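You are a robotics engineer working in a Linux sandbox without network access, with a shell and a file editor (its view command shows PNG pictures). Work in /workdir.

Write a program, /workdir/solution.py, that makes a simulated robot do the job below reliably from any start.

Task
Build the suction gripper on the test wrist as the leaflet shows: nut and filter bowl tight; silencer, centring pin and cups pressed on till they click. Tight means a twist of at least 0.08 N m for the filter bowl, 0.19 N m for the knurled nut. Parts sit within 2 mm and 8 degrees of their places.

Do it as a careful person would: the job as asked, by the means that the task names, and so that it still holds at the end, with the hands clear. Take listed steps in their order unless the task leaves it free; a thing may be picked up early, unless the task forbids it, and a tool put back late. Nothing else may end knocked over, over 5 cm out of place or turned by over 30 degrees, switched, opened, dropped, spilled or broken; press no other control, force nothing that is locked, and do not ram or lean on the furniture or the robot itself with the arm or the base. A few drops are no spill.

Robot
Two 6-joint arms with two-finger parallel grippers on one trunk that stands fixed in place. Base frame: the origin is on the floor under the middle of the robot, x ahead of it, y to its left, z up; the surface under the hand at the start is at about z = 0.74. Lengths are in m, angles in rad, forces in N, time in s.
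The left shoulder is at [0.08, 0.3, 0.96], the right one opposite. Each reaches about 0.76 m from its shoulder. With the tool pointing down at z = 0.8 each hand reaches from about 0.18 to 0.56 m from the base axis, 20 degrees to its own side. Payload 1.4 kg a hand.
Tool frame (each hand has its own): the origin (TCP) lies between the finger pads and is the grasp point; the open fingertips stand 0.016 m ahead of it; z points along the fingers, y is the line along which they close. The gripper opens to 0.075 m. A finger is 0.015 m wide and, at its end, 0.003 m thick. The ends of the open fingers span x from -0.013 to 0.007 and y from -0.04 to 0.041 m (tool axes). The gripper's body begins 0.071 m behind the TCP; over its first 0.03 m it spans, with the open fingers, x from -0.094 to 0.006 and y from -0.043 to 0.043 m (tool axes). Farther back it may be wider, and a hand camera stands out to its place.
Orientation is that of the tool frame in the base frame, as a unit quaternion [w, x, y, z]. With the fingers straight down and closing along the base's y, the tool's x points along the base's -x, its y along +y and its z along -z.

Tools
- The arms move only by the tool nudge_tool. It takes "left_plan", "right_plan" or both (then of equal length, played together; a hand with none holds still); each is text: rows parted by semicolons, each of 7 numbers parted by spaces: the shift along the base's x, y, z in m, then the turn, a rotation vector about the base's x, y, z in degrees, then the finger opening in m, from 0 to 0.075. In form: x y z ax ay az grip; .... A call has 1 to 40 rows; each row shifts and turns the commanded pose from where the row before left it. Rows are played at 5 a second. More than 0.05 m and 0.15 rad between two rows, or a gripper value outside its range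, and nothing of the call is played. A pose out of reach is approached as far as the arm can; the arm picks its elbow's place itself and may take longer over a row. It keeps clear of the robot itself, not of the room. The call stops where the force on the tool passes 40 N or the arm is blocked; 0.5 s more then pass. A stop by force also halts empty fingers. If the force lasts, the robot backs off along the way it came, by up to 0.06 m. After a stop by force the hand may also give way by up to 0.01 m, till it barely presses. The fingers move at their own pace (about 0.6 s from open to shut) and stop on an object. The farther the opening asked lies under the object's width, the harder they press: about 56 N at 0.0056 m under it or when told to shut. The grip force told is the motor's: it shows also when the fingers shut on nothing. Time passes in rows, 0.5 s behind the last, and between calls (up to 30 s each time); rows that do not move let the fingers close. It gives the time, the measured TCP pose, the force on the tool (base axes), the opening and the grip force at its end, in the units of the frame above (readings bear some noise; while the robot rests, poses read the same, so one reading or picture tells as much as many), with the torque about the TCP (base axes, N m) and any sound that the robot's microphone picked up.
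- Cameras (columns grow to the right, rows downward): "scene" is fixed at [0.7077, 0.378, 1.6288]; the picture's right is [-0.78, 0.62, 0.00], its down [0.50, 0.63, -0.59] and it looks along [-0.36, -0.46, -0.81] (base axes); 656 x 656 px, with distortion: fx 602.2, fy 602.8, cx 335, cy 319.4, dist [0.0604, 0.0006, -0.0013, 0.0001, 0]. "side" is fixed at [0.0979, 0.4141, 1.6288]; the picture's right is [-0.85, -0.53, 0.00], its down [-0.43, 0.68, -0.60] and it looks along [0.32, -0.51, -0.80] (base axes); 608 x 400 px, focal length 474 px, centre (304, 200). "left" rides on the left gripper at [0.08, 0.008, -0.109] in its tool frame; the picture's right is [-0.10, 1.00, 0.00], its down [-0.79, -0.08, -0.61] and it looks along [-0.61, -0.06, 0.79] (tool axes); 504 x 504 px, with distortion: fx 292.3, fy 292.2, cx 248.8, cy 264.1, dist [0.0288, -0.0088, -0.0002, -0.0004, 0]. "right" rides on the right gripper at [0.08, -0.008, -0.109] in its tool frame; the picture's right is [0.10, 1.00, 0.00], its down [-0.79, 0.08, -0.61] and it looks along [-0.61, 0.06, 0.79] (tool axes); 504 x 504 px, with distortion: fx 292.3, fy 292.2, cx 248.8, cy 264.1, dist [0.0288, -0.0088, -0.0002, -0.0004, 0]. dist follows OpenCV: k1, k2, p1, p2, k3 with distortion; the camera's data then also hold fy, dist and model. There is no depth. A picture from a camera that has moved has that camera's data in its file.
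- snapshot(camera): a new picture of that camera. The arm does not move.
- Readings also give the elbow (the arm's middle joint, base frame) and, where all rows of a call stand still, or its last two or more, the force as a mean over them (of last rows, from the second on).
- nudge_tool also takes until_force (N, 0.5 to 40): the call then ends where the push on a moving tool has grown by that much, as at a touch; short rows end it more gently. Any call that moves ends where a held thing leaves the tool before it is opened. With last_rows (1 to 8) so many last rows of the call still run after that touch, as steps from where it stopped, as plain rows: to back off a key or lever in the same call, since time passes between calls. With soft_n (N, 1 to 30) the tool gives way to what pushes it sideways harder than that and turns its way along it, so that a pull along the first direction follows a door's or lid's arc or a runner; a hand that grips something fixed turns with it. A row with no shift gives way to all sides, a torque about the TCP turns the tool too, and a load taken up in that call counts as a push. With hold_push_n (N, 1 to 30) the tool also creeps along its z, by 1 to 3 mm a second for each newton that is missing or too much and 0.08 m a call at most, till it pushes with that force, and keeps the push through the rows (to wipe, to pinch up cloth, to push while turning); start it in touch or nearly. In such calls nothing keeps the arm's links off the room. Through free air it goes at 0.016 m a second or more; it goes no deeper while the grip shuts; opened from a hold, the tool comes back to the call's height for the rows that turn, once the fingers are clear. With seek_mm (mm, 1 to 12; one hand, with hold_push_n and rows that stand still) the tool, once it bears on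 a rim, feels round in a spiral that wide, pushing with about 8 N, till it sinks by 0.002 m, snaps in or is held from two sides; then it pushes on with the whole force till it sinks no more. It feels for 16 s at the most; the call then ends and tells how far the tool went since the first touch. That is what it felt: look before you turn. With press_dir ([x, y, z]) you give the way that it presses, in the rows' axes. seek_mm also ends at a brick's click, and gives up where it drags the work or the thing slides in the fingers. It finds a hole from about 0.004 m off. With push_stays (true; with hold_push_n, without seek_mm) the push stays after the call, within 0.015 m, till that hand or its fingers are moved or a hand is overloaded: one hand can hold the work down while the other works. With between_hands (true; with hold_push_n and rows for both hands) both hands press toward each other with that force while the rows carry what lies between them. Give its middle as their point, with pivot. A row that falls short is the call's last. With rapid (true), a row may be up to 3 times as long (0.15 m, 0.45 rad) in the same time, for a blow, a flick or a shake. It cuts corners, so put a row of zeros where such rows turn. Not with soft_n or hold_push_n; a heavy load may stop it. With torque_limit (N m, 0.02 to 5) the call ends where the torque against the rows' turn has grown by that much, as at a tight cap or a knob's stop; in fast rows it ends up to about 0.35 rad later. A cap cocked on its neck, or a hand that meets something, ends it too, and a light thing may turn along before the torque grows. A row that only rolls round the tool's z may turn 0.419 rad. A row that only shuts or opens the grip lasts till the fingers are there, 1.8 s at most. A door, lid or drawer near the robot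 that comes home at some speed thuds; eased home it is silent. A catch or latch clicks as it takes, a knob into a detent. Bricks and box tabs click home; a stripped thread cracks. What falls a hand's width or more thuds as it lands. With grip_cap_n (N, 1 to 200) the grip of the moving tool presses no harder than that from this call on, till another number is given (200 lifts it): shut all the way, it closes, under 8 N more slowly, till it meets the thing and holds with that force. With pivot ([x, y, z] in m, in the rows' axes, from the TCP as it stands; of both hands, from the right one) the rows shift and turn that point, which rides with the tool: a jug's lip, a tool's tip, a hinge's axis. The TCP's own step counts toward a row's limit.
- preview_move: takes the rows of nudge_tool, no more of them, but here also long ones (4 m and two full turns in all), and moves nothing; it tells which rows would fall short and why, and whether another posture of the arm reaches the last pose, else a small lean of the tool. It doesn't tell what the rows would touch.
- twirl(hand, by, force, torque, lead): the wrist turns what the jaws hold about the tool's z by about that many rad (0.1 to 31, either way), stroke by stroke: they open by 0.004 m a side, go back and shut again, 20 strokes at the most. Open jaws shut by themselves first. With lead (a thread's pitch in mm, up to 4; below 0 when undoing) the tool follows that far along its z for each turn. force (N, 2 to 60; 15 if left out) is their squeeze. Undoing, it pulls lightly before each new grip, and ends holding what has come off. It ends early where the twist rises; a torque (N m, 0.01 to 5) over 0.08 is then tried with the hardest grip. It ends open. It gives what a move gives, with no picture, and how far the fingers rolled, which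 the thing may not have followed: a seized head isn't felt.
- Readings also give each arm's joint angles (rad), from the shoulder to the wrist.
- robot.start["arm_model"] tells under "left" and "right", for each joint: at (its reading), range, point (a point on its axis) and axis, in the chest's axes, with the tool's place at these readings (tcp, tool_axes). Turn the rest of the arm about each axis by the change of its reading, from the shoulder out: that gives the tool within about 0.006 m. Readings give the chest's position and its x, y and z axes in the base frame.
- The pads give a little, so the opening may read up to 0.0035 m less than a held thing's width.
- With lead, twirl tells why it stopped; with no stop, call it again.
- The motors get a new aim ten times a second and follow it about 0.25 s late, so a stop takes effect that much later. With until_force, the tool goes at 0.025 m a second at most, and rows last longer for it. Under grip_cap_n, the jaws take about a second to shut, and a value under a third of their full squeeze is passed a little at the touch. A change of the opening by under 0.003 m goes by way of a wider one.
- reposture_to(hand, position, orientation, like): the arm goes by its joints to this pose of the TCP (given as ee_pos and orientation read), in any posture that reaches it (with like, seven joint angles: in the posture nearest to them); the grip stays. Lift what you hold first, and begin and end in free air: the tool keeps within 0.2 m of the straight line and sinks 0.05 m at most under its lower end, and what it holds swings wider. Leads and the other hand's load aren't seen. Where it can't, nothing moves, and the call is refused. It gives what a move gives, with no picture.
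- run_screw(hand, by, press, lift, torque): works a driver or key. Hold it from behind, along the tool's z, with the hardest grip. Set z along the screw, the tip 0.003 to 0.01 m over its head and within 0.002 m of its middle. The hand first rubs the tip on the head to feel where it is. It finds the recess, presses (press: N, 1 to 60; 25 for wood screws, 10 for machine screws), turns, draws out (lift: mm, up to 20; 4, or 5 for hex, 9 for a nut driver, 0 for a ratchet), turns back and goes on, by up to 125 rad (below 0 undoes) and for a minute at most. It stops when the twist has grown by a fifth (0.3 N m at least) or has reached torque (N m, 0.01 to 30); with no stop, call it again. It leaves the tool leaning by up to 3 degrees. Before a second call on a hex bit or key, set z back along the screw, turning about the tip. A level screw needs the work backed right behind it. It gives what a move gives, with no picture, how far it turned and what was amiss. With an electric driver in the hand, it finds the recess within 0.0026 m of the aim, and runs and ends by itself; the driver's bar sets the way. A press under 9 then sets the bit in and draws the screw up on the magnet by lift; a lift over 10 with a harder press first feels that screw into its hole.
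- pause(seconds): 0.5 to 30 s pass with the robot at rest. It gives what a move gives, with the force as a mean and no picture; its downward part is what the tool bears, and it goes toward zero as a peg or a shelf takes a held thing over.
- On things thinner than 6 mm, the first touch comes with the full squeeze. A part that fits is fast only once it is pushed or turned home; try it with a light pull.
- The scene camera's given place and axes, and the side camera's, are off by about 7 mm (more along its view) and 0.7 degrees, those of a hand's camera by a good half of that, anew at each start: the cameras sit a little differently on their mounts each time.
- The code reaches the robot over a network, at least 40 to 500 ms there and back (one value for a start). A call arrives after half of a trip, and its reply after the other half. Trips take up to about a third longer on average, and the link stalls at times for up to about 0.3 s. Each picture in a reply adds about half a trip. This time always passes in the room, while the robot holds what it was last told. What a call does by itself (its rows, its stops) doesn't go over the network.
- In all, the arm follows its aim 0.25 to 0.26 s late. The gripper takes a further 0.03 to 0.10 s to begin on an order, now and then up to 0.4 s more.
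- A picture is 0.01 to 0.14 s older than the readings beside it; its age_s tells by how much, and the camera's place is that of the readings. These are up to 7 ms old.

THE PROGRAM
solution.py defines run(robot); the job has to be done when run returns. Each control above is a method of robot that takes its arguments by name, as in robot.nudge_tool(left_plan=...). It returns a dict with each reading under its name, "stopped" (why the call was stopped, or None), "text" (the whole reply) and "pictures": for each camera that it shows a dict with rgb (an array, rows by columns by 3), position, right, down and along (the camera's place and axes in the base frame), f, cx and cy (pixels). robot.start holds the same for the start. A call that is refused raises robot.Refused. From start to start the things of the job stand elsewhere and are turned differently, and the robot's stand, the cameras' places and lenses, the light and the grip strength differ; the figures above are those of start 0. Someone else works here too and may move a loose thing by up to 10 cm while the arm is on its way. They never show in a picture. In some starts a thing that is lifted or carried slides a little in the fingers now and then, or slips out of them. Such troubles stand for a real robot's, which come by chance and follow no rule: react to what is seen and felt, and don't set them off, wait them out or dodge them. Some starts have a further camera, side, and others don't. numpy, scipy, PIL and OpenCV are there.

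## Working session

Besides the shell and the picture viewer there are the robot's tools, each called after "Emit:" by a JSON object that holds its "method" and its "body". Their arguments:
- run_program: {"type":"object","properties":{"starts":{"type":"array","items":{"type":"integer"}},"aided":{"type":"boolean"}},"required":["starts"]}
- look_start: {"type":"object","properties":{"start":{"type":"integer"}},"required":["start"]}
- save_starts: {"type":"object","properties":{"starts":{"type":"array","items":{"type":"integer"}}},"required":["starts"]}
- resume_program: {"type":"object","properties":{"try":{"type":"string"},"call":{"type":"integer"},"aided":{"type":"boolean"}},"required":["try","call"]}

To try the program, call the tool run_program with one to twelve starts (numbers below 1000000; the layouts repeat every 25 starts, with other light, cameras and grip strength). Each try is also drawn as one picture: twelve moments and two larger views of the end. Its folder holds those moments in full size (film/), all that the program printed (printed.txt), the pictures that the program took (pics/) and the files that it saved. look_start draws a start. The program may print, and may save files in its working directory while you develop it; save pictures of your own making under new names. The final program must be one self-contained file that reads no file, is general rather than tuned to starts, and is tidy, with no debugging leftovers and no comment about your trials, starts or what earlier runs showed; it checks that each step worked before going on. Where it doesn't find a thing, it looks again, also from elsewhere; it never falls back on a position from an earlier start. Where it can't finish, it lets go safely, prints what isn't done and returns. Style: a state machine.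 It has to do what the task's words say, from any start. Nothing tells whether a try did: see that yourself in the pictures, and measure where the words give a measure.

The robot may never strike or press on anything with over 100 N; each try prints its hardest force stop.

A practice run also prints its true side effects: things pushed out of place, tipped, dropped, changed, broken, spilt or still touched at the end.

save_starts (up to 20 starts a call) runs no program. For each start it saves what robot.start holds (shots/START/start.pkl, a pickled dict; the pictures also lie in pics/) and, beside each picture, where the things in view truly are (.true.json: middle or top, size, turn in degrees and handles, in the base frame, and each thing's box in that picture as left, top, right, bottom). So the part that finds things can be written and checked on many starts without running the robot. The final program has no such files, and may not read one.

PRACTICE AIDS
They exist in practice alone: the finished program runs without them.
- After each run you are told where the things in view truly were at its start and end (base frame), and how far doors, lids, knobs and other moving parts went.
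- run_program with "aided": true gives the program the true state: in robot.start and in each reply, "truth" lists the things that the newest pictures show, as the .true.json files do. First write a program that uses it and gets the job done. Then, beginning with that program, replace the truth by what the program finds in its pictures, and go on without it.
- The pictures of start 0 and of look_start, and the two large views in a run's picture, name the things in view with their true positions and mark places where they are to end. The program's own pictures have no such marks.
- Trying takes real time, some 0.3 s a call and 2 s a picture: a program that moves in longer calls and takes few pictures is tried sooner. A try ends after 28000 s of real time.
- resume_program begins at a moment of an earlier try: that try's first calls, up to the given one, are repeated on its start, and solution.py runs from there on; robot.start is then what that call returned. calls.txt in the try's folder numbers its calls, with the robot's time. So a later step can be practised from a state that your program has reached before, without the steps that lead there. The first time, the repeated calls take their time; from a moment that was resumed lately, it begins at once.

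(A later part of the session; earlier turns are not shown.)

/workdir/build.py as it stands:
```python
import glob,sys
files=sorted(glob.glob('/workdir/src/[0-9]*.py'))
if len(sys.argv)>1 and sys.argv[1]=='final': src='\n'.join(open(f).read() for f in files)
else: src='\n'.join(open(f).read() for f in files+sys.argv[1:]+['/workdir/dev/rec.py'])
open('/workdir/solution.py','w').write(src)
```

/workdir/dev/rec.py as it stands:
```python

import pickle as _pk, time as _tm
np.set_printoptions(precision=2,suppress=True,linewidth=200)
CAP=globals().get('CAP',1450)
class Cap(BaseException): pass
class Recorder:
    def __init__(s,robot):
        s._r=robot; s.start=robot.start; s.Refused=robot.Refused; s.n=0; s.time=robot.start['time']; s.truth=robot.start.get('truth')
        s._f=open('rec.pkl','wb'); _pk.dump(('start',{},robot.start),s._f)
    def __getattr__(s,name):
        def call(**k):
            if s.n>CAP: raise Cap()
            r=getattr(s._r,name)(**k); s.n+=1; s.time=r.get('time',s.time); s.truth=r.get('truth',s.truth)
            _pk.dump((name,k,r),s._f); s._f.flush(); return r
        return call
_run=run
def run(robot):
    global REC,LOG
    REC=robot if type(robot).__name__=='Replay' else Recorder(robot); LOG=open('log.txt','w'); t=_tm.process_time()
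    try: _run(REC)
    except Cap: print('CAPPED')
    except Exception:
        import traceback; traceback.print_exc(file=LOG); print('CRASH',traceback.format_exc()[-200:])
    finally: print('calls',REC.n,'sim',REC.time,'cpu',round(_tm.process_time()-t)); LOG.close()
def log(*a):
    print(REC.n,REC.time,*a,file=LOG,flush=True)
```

```bash
cd /workdir; cat src/85_skills.py src/75_seats.py
```

```text
# ---------------------------------------------------------------- handling

SEATED = spread((0.25, 0.25, 0.3), (0.2, 0.2, 0.7))
SEAT_SLACK, SQUARE_SLACK, NUT_DRAG = 2 * MM, 0.9 * DEG, 0.6 * DEG
GRASP_ERRORS = np.r_[1.8 * MM, 1.8 * MM, 1.3 * MM, 2.5 * DEG, 2.5 * DEG, 2.5 * DEG]
GATE_ERRORS = np.r_[0.55 * MM, 0.55 * MM, 2 * MM, 1.5 * DEG, 1.5 * DEG, 1.5 * DEG]
PECKS = np.array([(0, 0), (0, 0), (1, 0), (-1, 0), (0, 1), (0, -1), (1.8, 0), (-1.8, 0), (0.9, 1.5), (-0.9, -1.5)]) * MM
OVER_GATE, THROUGH_GATE = 3 * MM, 3.8 * MM


class Lost(Trouble):
    """The part isn't where it was thought to be."""


class Barred(Trouble):
    """The hand can't get to a pose."""

    def __init__(self, pose):
        super().__init__("there is no clear way")
        self.pose = pose


def nudge_of(part):
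    """The covariance of a small step that a part on the table may have made."""
    return about(part.shape.middle * UP, in_own_axes(part.pose, spread((5, 5, 0.01), (0.01, 0.01, 8))))


def slide_of(part, size):
    """The covariance of a slide between the pads, which is mostly up or down."""
    upward, into_part = np.r_[part.pose[2, :3], 0, 0, 0] * 2 * size * MM, adjoint(inverse(part.local))
    step = about(PAD, spread(np.array([0.6, 0.4, 0.6]) * size, np.array([1, 3, 1]) * size))
    return into_part @ step @ into_part.T + np.outer(upward, upward) + spread(0.2, (0.3, 0.3, 1.5))


class Bench(Cell):
    """The things that the hands can do. One arm works at a time, and the other is parked."""

    def __init__(self, robot):
        super().__init__(robot)
        self.arm, self.unseen, self.snags = self.arms[1], STUD_TOP * MM, []

    def obstacles(self, *without, further=()):
        return Obstacles(self.world, self.wrist, without, self.unseen, further, self.snags)

    def carrier_of(self, seat):
        return seat.base.part if seat.base else self.wrist

    def place_of(self, seat):
        carrier = self.carrier_of(seat)
        return carrier.pose @ seat.local if carrier else self.wrist.pose @ seat.nominal

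    def unsettle(self, turn=0.7):
        """The plates on the stud may have turned within their play."""
        for body in self.world.things():
            if body.seat and body.kind.period:
                body.doubt(spread((0.1, 0.1, 0), (0, 0, turn)))

    def travel(self, arm, pose, opening=None):
        if arm.hand.solve(pose)[1] < 0.02:
            raise Barred(pose)
        self.travel_to(arm, arm.hand.joints_for(pose), opening)

    def travel_to(self, arm, joints, opening=None):
        """A narrow way is taken slowly, and a very narrow one only once others have been tried."""
        shortfall, stations = find_way(arm, self.obstacles(), joints, max(arm.opening, opening or 0))
        if shortfall > min(12 + 2 * len(self.snags), 20) * MM:
            raise Barred(arm.hand.poses_at(joints))
        if stations:
            arm.follow(arm.legs(stations, 1.0 if shortfall < 8 * MM else 0.4), grips=opening)

    def park(self, arm):
        joints = np.array([0.35 if arm.side == "right" else -0.35, -0.1, 1.95, 0.9, np.pi / 2, 0])
        if np.abs(arm.joints - joints).max() > 0.1:
            self.switch_to(arm)
            self.travel_to(arm, joints)

    def switch_to(self, arm):
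        """A stop of one arm shifts the other's aim too, so that is set anew."""
        if arm is not self.arm:
            self.arm = arm
            arm.reset_aim()

    def use(self, arm):
        for other in self.arms:
            if other is not arm:
                self.park(other)
        self.switch_to(arm)

    def go_to_view(self, point, distance, turn=0.0, arms=None):
        """Brings a hand camera to bear on the point. Tells whether any can."""
        arms = arms or sorted(self.arms, key=lambda arm: arm is not self.arm)
        for further in (0, 0.04, 0.08):
            arm, pose = best_view(arms, self.obstacles(), point, distance + further, turn)
            if arm:
                self.use(arm)
                self.travel(arm, pose, 0.0)
                return True
        return False

    def sight(self, part, search=False):
        """Looks at a part that should be at rest where it was last seen."""
        if self.look(self.arm, part, nudge_of(part), search=search) is False:
            raise Lost(f"the {part.kind.name} isn't where it was")

    def take(self, part, grasp):
        arm = self.arm
        arm.follow(arm.line(shifted(part.pose @ grasp, UP * 0.014)))
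        self.sight(part)
        arm.follow(arm.line(part.pose @ grasp, 0.004))
        arm.trim(part.pose @ grasp, PAD, GRASP_ERRORS, 3)
        self.look(arm, part, nudge_of(part))
        arm.trim(part.pose @ grasp, PAD, 1.5 * GRASP_ERRORS, 2)
        if np.abs(arm.miss(part.pose @ grasp, PAD) / GRASP_ERRORS).max() > 2.5:
            raise Trouble(f"the hand doesn't get down to the {part.kind.name}")
        self.grip(part, grasp)
        self.lift()

    def grip(self, part, grasp):
        """Shuts the fingers, which centres the part between them and squares it to their pads."""
        arm = self.arm
        arm.relax(0.0)
        arm.span = span(part.kind, grasp)
        if not -5 * MM < arm.opening - arm.span < 3 * MM:
            raise Lost(f"the fingers missed the {part.kind.name}")
        part.hand_over(arm.hand, np.zeros((6, 6)))
        part.doubt(in_own_axes(part.local, spread((0.3, 2, 0.3), (1.5, 0.5, 1.5))))
        across, own = part.local[1, :3], self.world.own(part)
        middle, squared = (UP * arm.span / 2, 0.0) if endwise(grasp) else (UP * part.kind.heights[0], 1.0)
        rates = [np.r_[across, np.cross(middle, across)] @ own, np.r_[0, 0, 0, squared * np.cross(UP, across)] @ own]
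        self.world.measure(np.array(rates), -np.array([apply(part.local, middle)[1], squared * across[2]]),
                           np.diag([0.4 * MM, 0.6 * DEG]) ** 2)
        arm.semblance.follow(part, arm.camera)
        arm.load, arm.clicked = part, False

    def holds(self):
        return self.arm.load and self.arm.opening > self.arm.span - 5 * MM

    def check_load(self, also=()):
        """Looks how the load lies in the fingers now. Tells of it as see does."""
        arm, part = self.arm, self.arm.load
        if not self.holds():
            raise Lost(f"the {part.kind.name} has left the fingers")
        part.doubt(spread(0.3, 0.6) if arm.touching else spread(0.1, 0.15))
        there = self.look(arm, part, slide_of(part, 1), also)
        return self.see(arm, self.picture, part, slide_of(part, 3)) if there is False else there

    def let_go(self, parent):
        arm, part = self.arm, self.arm.load
        arm.relax()
        part.hand_over(parent, spread(1, 2))
        arm.set_grip(min(WIDE_OPEN, arm.span + 2 * RELEASE_GAP))
        arm.load = None
        self.lift()

    def lift(self):
        """Takes the hand up, and a load off the stud; by the shoulder alone where the arm can't reach that."""
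        arm, length = self.arm, CLEAR
        if arm.load:
            x, y, z = arm.load.pose[:3, 3] - self.wrist.pose[:3, 3]
            length = max(length, (STUD_TOP * MM + APPROACH - z) * (np.hypot(x, y) < 0.008))
        pose = shifted(arm.hand.pose, UP * length) if length > CLEAR else arm.clear_of(arm.hand.pose)
        if arm.hand.solve(pose)[1] < 0.02:
            arm.inch(SHOULDER * -2 * length, 6)
        else:
            arm.follow(arm.line(pose, 0.007))

    def set_down(self, goal):
        arm, part, table = self.arm, self.arm.load, self.world.table
        rest = inverse(table.pose) @ goal
        self.travel(arm, shifted(goal, UP * 0.025) @ inverse(part.local))
        for height, pace in ((0.006, 0.006), (-0.004, 0.002)):
            self.check_load()
            tool = shifted(table.pose @ rest, UP * height) @ inverse(part.local)
            arm.follow(arm.line(tool, pace), touching=height < 0)
        self.check_load()
        self.let_go(table)
        part.visits, part.relays = 0, part.relays + 1
        self.sight(self.place(part.kind, part.kind.settled(part.local), 2, part))


class Insertion:
    """Takes a held part down into its seat."""

    def __init__(self, bench, seat, goal):
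        self.bench, self.arm, self.seat, self.part = bench, bench.arm, seat, bench.arm.load
        self.yaw = yaw_of(inverse(bench.place_of(seat)) @ goal)
        self.pressed = False
        if seat.kind.period:
            self.yaw -= wrap(self.yaw, seat.kind.period)

    @property
    def origin(self):
        """The seat's frame, taken down to the foot of the test wrist."""
        place = self.bench.place_of(self.seat)
        return frame(place[:3, 3] - UP * self.seat.height, yaw=yaw_of(place) + self.yaw)

    @property
    def offset(self):
        return base_step(self.origin, self.part.pose)

    @property
    def point(self):
        return self.part.local[:3, 3]

    @property
    def seated(self):
        x, y, z = self.offset[:3]
        return max(np.hypot(x, y), z - self.seat.rest) < SEAT_SLACK and (self.pressed or not self.seat.clicks)

    def assume(self, height, covariance):
        """Takes the part to be over its seat, at that height."""
        local = self.seat.local @ frame(UP * (height - self.seat.height), yaw=self.yaw)
        self.part.put(self.bench.carrier_of(self.seat), local, covariance)

    def locate(self):
        """Looks for the part once it is let go: in its seat, or caught on the way there. Tells whether it was seen."""
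        bench, seat = self.bench, self.seat
        self.assume(seat.rest, SEATED + spread((0, 0, 0.7), 0))
        if bench.look(bench.arm, self.part, spread(2, 3)) and (self.pressed or self.part.fit.support > PLAIN):
            return True
        for gate in seat.gates[seat.gates < STUD_TOP * MM]:
            self.assume(gate, spread(1.5, (2, 2, 8)))
            if bench.see(bench.arm, bench.picture, self.part) and self.part.fit.support > PLAIN:
                return True
        return False

    def tool(self, height, shift=(0, 0), yaw=0.0):
        return shifted(self.origin @ frame(UP * height, yaw=yaw), np.r_[shift, 0]) @ inverse(self.part.local)

    def look(self):
        if self.arm.touching:
            self.bench.unsettle()
        return self.bench.check_load([self.seat.base.part] if self.seat.base else [])

    def past(self, gate):
        """Looks whether the part is through the gate; if not, it is wiggled first."""
        self.look()
        if self.offset[2] > gate - THROUGH_GATE:
            self.wiggle(5)
            self.look()
        if self.offset[2] > gate - THROUGH_GATE:
            self.arm.relax()
        return self.offset[2] < gate - THROUGH_GATE or self.seat.clicks and self.arm.clicked

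    def run(self):
        self.bench.travel(self.arm, self.tool(self.seat.gates[0] + APPROACH))
        self.arm.clicked = False
        if self.look() is False:
            raise Trouble(f"the {self.part.kind.name} has shifted in the fingers")
        self.enter(self.seat.gates[0])
        for gate in self.seat.gates[1:]:
            self.pass_gate(gate)
        self.lower()
        self.press_home()
        self.pressed = True
        if self.seat.kind in (MANIFOLD, KEEPER):
            self.square_up()

    def enter(self, gate):
        """Lines the part up in free air and lowers it by the shoulder alone, which keeps to a known arc."""
        arm = self.arm
        for peck in PECKS:
            arm.follow(arm.line(self.tool(gate + OVER_GATE + MM), 0.003))
            self.look()
            arc = arm.chain.rates(arm.joints, self.part.pose[:3, 3])[:3, 1]
            outward = unit(arm.hand.pose[:2, 0] * -1)
            shift = peck @ np.array([outward, outward[::-1] * (-1, 1)]) + arc[:2] / arc[2] * (OVER_GATE + MM)
            arm.trim(self.tool(gate + OVER_GATE, shift), self.point, GATE_ERRORS)
            arm.inch(SHOULDER * (gate - 2 * THROUGH_GATE - self.offset[2]) / arc[2], 5, touching=True)
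            if self.past(gate):
                return
            arm.follow(arm.line(self.tool(gate + 0.012), 0.005))
        raise Trouble(f"the {self.part.kind.name} doesn't go on")

    def wiggle(self, force, radius=0.025):
        """Bears down and circles with the wrist."""
        arm = self.arm
        rates = arm.chain.rates(arm.joints, self.part.pose[:3, 3])
        middle = arm.joints + arm.sag(arm.joints) + arm.friction.lead(SHOULDER) - force * rates[2] / STIFFNESS
        angles = np.arange(16) * np.pi / 4
        circle_ = np.zeros((16, 6))
        circle_[:, 3], circle_[:, 4] = radius * np.cos(angles), radius * np.sin(angles)
        arm.play([middle, *(middle + circle_), middle, middle], touching=True)

    def pass_gate(self, gate):
        """Goes on down a pin that already guides the part, to where its turn must match too."""
        arm, beyond = self.arm, max(gate - 2 * THROUGH_GATE, self.seat.height - MM)
        for yaw in np.array([0, 0, 1.2, -1.2, 2.5, -2.5]) * DEG:
            arm.follow(arm.line(self.tool(gate + OVER_GATE, yaw=yaw), 0.005), touching=True)
            self.look()
            arm.follow(arm.line(self.tool(beyond, yaw=yaw), 0.002), force=2)
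            if self.past(gate):
                return
        raise Trouble(f"the {self.part.kind.name} doesn't go down")

    def lower(self):
        """Lowers the part till something carries it."""
        rest, before = self.seat.loose, np.inf
        while rest + 2 * MM < self.offset[2] < before - 4 * MM:
            before = self.offset[2]
            self.arm.follow(self.arm.line(self.tool(max(before - 10 * MM, rest - MM)), 0.003), force=1)
            self.look()

    def press_home(self):
        """Presses ever harder, till the part is down and, if it is to click, has clicked. One that is held a little
        askew settles once it is let go."""
        arm, seat = self.arm, self.seat
        for force in (3, 6, 10, 14, 18, 23, 28)[:None if seat.clicks else 3]:
            arm.follow([arm.hand.joints_for(self.tool(self.offset[2] - 2 * MM))] * 4, force=force)
            self.look()
            down = self.offset[2] < seat.loose + SEAT_SLACK
            if arm.clicked if seat.clicks else down:
                return
            if not down and force <= 10:
                self.wiggle(force)
        if self.offset[2] > seat.loose + SEAT_SLACK * (1 if seat.clicks else 2):
            raise Trouble(f"the {self.part.kind.name} doesn't go home")

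    def square_up(self):
        """Screwing drags the plates round within their play. This turns them back, by what the nut will take more."""
        arm, ejector = self.arm, next(body for body in self.bench.bodies(EJECTOR) if body.seat)
        for _ in range(4):
            askew, centre = yaw_of(inverse(self.bench.wrist.pose) @ ejector.pose) - NUT_DRAG, self.part.pose[:3, 3]
            if abs(askew) < SQUARE_SLACK:
                break
            turn = frame(centre, yaw=-np.clip(askew, -2.5 * DEG, 2.5 * DEG)) @ frame(-centre)
            arm.follow(arm.line(turn @ arm.hand.pose, 0.002), force=1)
            self.bench.unsettle(1.0)
            self.look()
# ---------------------------------------------------------------- the leaflet

STUD_TOP = 145
APPROACH = 0.016


class Seat:
    """A part's place in the gripper, on the part of a base seat or on the test wrist.

    Heights are in mm over the foot of the test wrist: the final one, the gates, where the part's underside meets a pin
    or a hole's rim on the way down, and the one at which it is let go to drop or to be screwed the rest of the way.
    """

    def __init__(self, kind, height, gates, base=None, at=(0, 0), loose=None, lead=0.0, torque=0.0, clicks=False):
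        self.kind, self.base, self.lead, self.torque, self.clicks = kind, base, lead * MM, torque, clicks
        self.height, self.loose, self.gates = height * MM, (loose or height) * MM, np.array(gates) * MM
        self.local = frame(np.r_[np.array(at) * MM, self.height - (base.height if base else 0)])
        self.nominal = base.nominal @ self.local if base else self.local
        self.rest, self.rise = self.loose if torque else self.height, self.gates[0] - self.loose + APPROACH
        self.part, self.done = None, False


def leaflet():
    """The seats in the order in which they are filled."""
    coupling = Seat(COUPLING, 55, [STUD_TOP, 62.7], loose=56.5)
    ejector = Seat(EJECTOR, 67, [STUD_TOP, 74], coupling)
    element = Seat(ELEMENT, 94.5, [110.8], ejector, FILTER_PLACE)
    cartridge = Seat(CARTRIDGE, 75.3, [89], ejector, NOZZLE_PLACE)
    bowl = Seat(BOWL, 89, [114.5], ejector, FILTER_PLACE, loose=94, lead=1.5, torque=0.08)
    silencer = Seat(SILENCER, 89, [105], cartridge, clicks=True)
    manifold = Seat(MANIFOLD, 89, [STUD_TOP, 96], ejector)
    stems = [Seat(STEM, 91, [101], manifold, place) for place in STEM_PLACES]
    keeper = Seat(KEEPER, 104.4, [STUD_TOP, 126], manifold)
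    nut = Seat(NUT, 112, [STUD_TOP], loose=120, lead=1.25, torque=0.19)
    cups = [Seat(CUP, 127, [135.5], stem, clicks=True) for stem in stems]
    pin = Seat(PIN, 137, [STUD_TOP], clicks=True)
    return [coupling, ejector, element, cartridge, bowl, silencer, manifold, *stems, keeper, nut, pin, *cups]
```

```bash
cd /workdir; export OMP_NUM_THREADS=1 OPENBLAS_NUM_THREADS=1; python build.py dev/trace.py; timeout 300 python dev/mock.py 1 2>&1 | tail -8; python build.py final; awk 'length>120' solution.py | head; wc solution.py; python -m pyflakes solution.py 2>&1 | head; grep -nE "print\(|open\(|truth|log\(|TODO|debug" solution.py; cp solution.py dev/final_v3.py; rm -rf /tmp/src_v3; cp -r src /tmp/src_v3; df -h /workdir | tail -1
```

```text
The suction gripper is built.
calls 769 sim 1156.0 cpu 19
  2597  15533 130707 solution.py
python3.13: No module named pyflakes
411:        light = np.log(self.rgb.astype(np.float32) + 25)
616:    light = cv2.GaussianBlur(np.log(picture.rgb.astype(np.float32) + 12), (0, 0), 1.0)
2366:                print(f"Giving up: {reason}.")
2547:        print(f"Setback: {self.trouble}.")
2593:        print("Not done: " + ", ".join(undone) if undone else "The suction gripper is built.")
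/dev/vda        252G  5.7G   76G   7% /
```

```bash
cd /workdir; sed -n 100,327p src/70_plan.py
```

```text
        for leg in legs[:1] + legs[:0:-1]:
            if worst < best[0]:
                worst = max(worst, shortfall(*leg))
        if worst < best[0]:
            best = (worst, [np.array(station) for station in stations[1:]])
        if worst == 0:
            break
    return best


def reach_cost(arm, poses, rise):
    """What it costs the arm to take each tool pose and to rise from it; infinite where it can't."""
    poses = np.asarray(poses)
    joints, room = arm.hand.solve(poses)
    raised = poses.copy()
    raised[..., 2, 3] += rise
    room = np.minimum(room, arm.hand.solve(raised)[1])
    cost = 0.25 * joints[..., 5] ** 2 + 0.5 * (joints[..., 4] - np.pi / 2) ** 2 + 0.04 / np.maximum(room, 0.01)
    cost = cost + 3 * np.maximum(np.abs(joints[..., 0]) - 0.9, 0)
    over_table = ((poses[..., 2, :] @ OVERHANGS.T).min(-1) > TABLE) & (np.abs(poses[..., 2, 1]) < 0.3)
    return np.where((room > JOINT_ROOM + 0.02) & over_table, cost, np.inf)


def best_view(arms, obstacles, point, distance, turn=0.0):
    """The arm (rather the first) and tool pose for a look at the point, from about turn off the arm's own side."""
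    choices = []
    for rank, arm in enumerate(arms):
        bearing = np.arctan2(*(point - arm.chain.root)[1::-1])
        turns, tilts = (grid.ravel() * DEG for grid in np.meshgrid(np.arange(-90, 91, 15), np.arange(-10, 41, 5)))
        poses = np.tile(np.eye(4), (len(turns), 1, 1))
        poses[:, :3, :3] = turn_about(2, bearing + turns) @ turn_about(1, -tilts) @ DOWNWARD
        poses[:, :3, 3] = point - poses[:, :3, :3] @ (arm.mount[:3, 3] + distance * SIGHT)
        costs = reach_cost(arm, poses, 0.0) + ((tilts - 0.25) / 0.3) ** 2 + 3 * (turns - turn) ** 2 + 0.5 * rank
        choices += [(cost, arm, pose) for cost, pose in zip(costs, poses) if cost < np.inf]
    for _, arm, pose in sorted(choices, key=lambda choice: choice[0]):
        if obstacles.gap(hand_shape(round(arm.opening / MM)), pose, 0.03) > 0.02:
            return arm, pose
    return None, None


@functools.lru_cache(None)
def upright_grasps(kind, inverted):
    """Candidate grasps of a part on its foot or on its head, as tool poses in its frame, and their costs."""
    yaws = np.arange(0, 2 * np.pi - 0.1, kind.square or 15 * DEG)
    base, heights, least_tilt = (kind.flip, [kind.inverted], -40) if inverted else (np.eye(4), kind.heights, -20)
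    choices = list(itertools.product(yaws, range(least_tilt, 51, 5), enumerate(heights)))
    return (np.array([base @ grasp_frame(yaw, tilt * DEG, height) for yaw, tilt, (_, height) in choices]),
            np.array([((tilt - 12) / (40 if inverted else 22)) ** 2 + 0.8 * rank for _, tilt, (rank, _) in choices]))


def lying_grasps(kind, pose):
    """The same for a round part on its side. The fingers close level, across it or on its ends, just over the table."""
    up, floor = pose[2, :3], apply(pose, kind.shape.corners)[:, 2].min()
    grasps, costs = [], []
    for side, tilt in itertools.product((-1, 1), np.arange(-40, 51, 5) * DEG):
        across = grasp_frame(np.arctan2(-side * up[1], -side * up[0]), tilt + side * lean_of(pose), kind.heights[0])
        axes = pose[:3, :3].T @ grasp_frame(np.arctan2(pose[1, 2], pose[0, 2]) + side * np.pi / 2, tilt, 0)[:3, :3]
        for grasp, extra in ((across, 0.0), (frame(kind.shape.middle * UP - axes @ PAD, axes), 2.0)):
            lack = floor + TIP_CLEARANCE - apply(pose @ grasp, TIPS)[:, 2].min()
            grasps.append(shifted(grasp, max(lack, 0) * up * (1, 1, 0) / (up[:2] @ up[:2])))
            costs.append(((tilt - 5 * DEG) / (40 * DEG)) ** 2 + extra)
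    return np.array(grasps), np.array(costs)


def grasps_of(kind, pose):
    return upright_grasps(kind, pose[2, 2] < 0) if kind.period or abs(pose[2, 2]) > 0.95 else lying_grasps(kind, pose)


def endwise(grasp):
    return abs(grasp[2, 1]) > 0.7


def span(kind, grasp):
    """How far the part holds the fingers apart."""
    return kind.shape.height if endwise(grasp) else kind.width


def holds_of(kind, grasps):
    """The different ways in which the grasps hold a part, and which of them each gives. A round part is spun about its
    axis so that the fingers close along its y or, if they hold its ends, point along its x."""
    yaws = [np.arctan2(-grasp[1, 2], grasp[0, 2]) if endwise(grasp) else np.arctan2(*grasp[:2, 1]) for grasp in grasps]
    spun = grasps if kind.period else np.array([frame(yaw=yaw) for yaw in yaws]) @ grasps
    _, first, which = np.unique(spun.round(5) + 0.0, axis=0, return_index=True, return_inverse=True)
    return spun[first], which.ravel()


def cheapest(costs, further, limit=np.inf, most=None):
    """The least sum under the limit of a cost and a further one that takes long to find, and its index."""
    best = (limit, None)
    for index in np.argsort(costs)[:most]:
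        if costs[index] < best[0] and (cost := costs[index] + further(index)) < best[0]:
            best = (cost, index)
    return best


def alike(kind, pose):
    """The poses that look the same as this one."""
    return np.array([pose @ frame(yaw=yaw) for yaw in np.arange(0, 2 * np.pi - 0.1, kind.period or 15 * DEG)])


def cramp(obstacles, kind, pose, grasp, gap):
    """A cost for how near the hand, opened round a part at this pose, comes to other things; infinite if too near."""
    tool = pose @ grasp
    clear = obstacles.gap(hand_shape(round((span(kind, grasp) + 2 * gap) / MM)), tool, 0.01, 0.012)
    snags = sum(np.linalg.norm(base_step(snag, tool) / SNAG_REACH) < 1 for snag in obstacles.snags)
    return (0.01 - clear) * 150 + 1.5 * snags if clear > 0.001 else np.inf


def shaft(obstacles, tool, opening):
    """A cost for how narrow the way is that leads straight down to a tool pose; infinite if its end is barred."""
    gaps = [obstacles.gap(hand_shape(round(opening / MM)), shifted(tool, UP * HOVER * k), 0.016)
            for k in (1, 1.7, 2.4, 3.1, 3.8)]
    return (0.016 - min(gaps)) * 100 if gaps[0] > 0.001 else np.inf


class Move:
    """One carry of a part: by which arm, with what grasp and opening, to what pose, and whether that is its seat."""

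    def __init__(self, cost=np.inf, arm=None, grasp=None, opening=None, goal=None):
        self.cost, self.arm, self.grasp, self.opening, self.goal, self.home = cost, arm, grasp, opening, goal, False


class Carry:
    """Plans how to move one part, from the table or as a hand holds it."""

    def __init__(self, arms, obstacles, part):
        self.arms, self.obstacles, self.kind, self.start = arms, obstacles, part.kind, part.pose
        self.relay_cost = RELAY_COST * (1 + part.relays ** 2)
        self.holder = next((arm for arm in arms if arm.load is part), None)
        if self.holder:
            self.grasps = inverse(part.local)[None]
            self.costs = [np.array([0.0 if arm is self.holder else np.inf]) for arm in arms]
        else:
            self.grasps, costs = grasps_of(part.kind, part.pose)
            self.costs = [costs + reach_cost(arm, part.pose @ self.grasps, HOVER) for arm in arms]
        self.holds, self.which = holds_of(self.kind, self.grasps)
        self.taking = functools.lru_cache(None)(self.taking)

    def taking(self, index):
        """What it costs to get the fingers round the part with a grasp, and their opening."""
        if self.holder:
            return 0.0, None
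        grasp = self.grasps[index]
        cost, opening = min((cramp(self.obstacles, self.kind, self.start, grasp, gap) + extra,
                             min(span(self.kind, grasp) + 2 * gap, WIDE_OPEN)) for gap, extra in FINGER_GAPS)
        return cost + (cost < np.inf and shaft(self.obstacles, self.start @ grasp, opening)), opening

    def pick(self, costs, limit=np.inf):
        return cheapest(costs, lambda index: self.taking(index)[0], limit)

    def least(self):
        """The cost of the cheapest grasp."""
        return self.pick(np.min(self.costs, axis=0))[0]

    def placing(self, hold, goals, costs, limit):
        return cheapest(costs, lambda k: cramp(self.obstacles, self.kind, goals[k], hold, RELEASE_GAP), limit, 24)

    def to(self, goals, rise, extras=0.0, limit=np.inf):
        """The cheapest move to one of the goals, each of which costs extras more."""
        options, best = [], Move(limit)
        for arm, costs in zip(self.arms, self.costs):
            able = np.unique(self.which[costs < limit])
            for h, ends in zip(able, extras + reach_cost(arm, goals @ self.holds[able, None], rise)):
                options.append((arm, self.holds[h], np.where(self.which == h, costs, np.inf), ends))
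        for arm, hold, starts, ends in sorted(options, key=lambda option: option[2].min() + option[3].min()):
            if starts.min() + ends.min() >= best.cost:
                break
            first, g = self.pick(starts, best.cost - ends.min())
            second, k = (None, None) if g is None else self.placing(hold, goals, ends, best.cost - first)
            if k is not None:
                goal = goals[k] @ hold @ inverse(self.grasps[g])
                best = Move(first + second, arm, self.grasps[g], self.taking(g)[1], goal)
        return best

    def spots(self, rest):
        """Frames on the table with room for the part, more if it may roll, and a cost for how crowded each is."""
        kind, obstacles, upright = self.kind, self.obstacles, abs(rest[2, 2]) > 0.99
        x, y = (grid.ravel() for grid in np.meshgrid(np.arange(-0.21, 0.03, 0.02), np.arange(-0.32, 0.33, 0.02)))
        spots = np.c_[x, y, 0 * x] + np.r_[obstacles.wrist[:2], obstacles.table]
        gaps = [shape.distance(apply(inverse(pose), spots + UP * 0.005)) for shape, pose in obstacles.bodies]
        gaps += [np.hypot(x, y) - 0.09] + ([] if upright else [x + 0.24, 0.32 - abs(y)])
        clear = np.min(gaps, 0) - (kind.shape.radius if upright else 2 * kind.shape.size)
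        free = clear > min(0.012, np.sort(clear)[-3])
        yaws = [0.0] if upright and not kind.period else np.arange(0, (kind.period or 2 * np.pi) - 0.1, 15 * DEG)
        return (np.array([frame(spot, yaw=yaw) for spot in spots[free] for yaw in yaws]),
                np.repeat(25 * np.maximum(0.045 - clear[free], 0), len(yaws)))

    def releases(self, rest):
        """The poses on a spot from which the part sinks into the rest, and their costs. A toppled one may lean."""
        kind = self.kind
        turns = alike(kind, rest)[::1 if kind.period else 2 if abs(rest[2, 2]) > 0.99 else 12]
        may_lean = self.holds[:, 2, 2].max() > -0.7 and rest[2, 2] > -0.99
        leans = np.unique(np.array([-1, 0, 1]) * may_lean * (kind.sway if stands(rest) else LYING_SWAY))
        poses = [grounded(kind.shape, turn @ frame(axes=turn_about(1, lean))) for turn in turns for lean in leans]
        return np.array(poses), np.tile(0.7 * (leans != 0), len(turns))

    def ranked_stops(self, rest, goals, rise):
        """The best poses to set the part down in, with the cost of the move from there to one of the goals."""
        grasps, costs = grasps_of(self.kind, rest)
        (holds, which), (spots, crowding) = holds_of(self.kind, grasps), self.spots(rest)
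        stops, onward, taken = spots @ rest, np.full(len(spots), FAR_FROM_DONE), np.zeros(len(spots), int)
        for arm in self.arms:
            for h, ends in enumerate(reach_cost(arm, goals @ holds[:, None], rise)):
                group = np.flatnonzero(which == h)
                end, k = self.placing(holds[h], goals, ends + costs[group[0]], onward.max())
                for g in group if k is not None else ():
                    cost = end + reach_cost(arm, stops @ grasps[g], HOVER)
                    onward, taken = np.minimum(onward, cost), np.where(cost < onward, g, taken)
        extras = onward + crowding + self.relay_cost
        keep = np.argsort(extras)[:400]
        if not stands(rest):
            extras[keep] += [min(cramp(self.obstacles, self.kind, stops[k], grasps[taken[k]], 7 * MM), 9) for k in keep]
        releases, costs = self.releases(rest)
        return (spots[keep, None] @ releases).reshape(-1, 4, 4), (extras[keep, None] + costs).ravel()

    def best(self, goals, rise, may_seat):
        """The next move toward one of the goals: straight there, to a stop on the table, or for want of that to one
        where the part lies on its side or stands on its head."""
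        move = self.to(goals, rise) if may_seat else Move()
        move.home = True
        for rest in self.kind.rests:
            if move.cost > EASY:
                stops, extras = self.ranked_stops(rest, goals, rise)
                relay = self.to(stops, HOVER, extras, move.cost)
                move, goals, rise = relay if relay.arm else move, stops[::5], HOVER
            if move.arm:
                break
        return move
```

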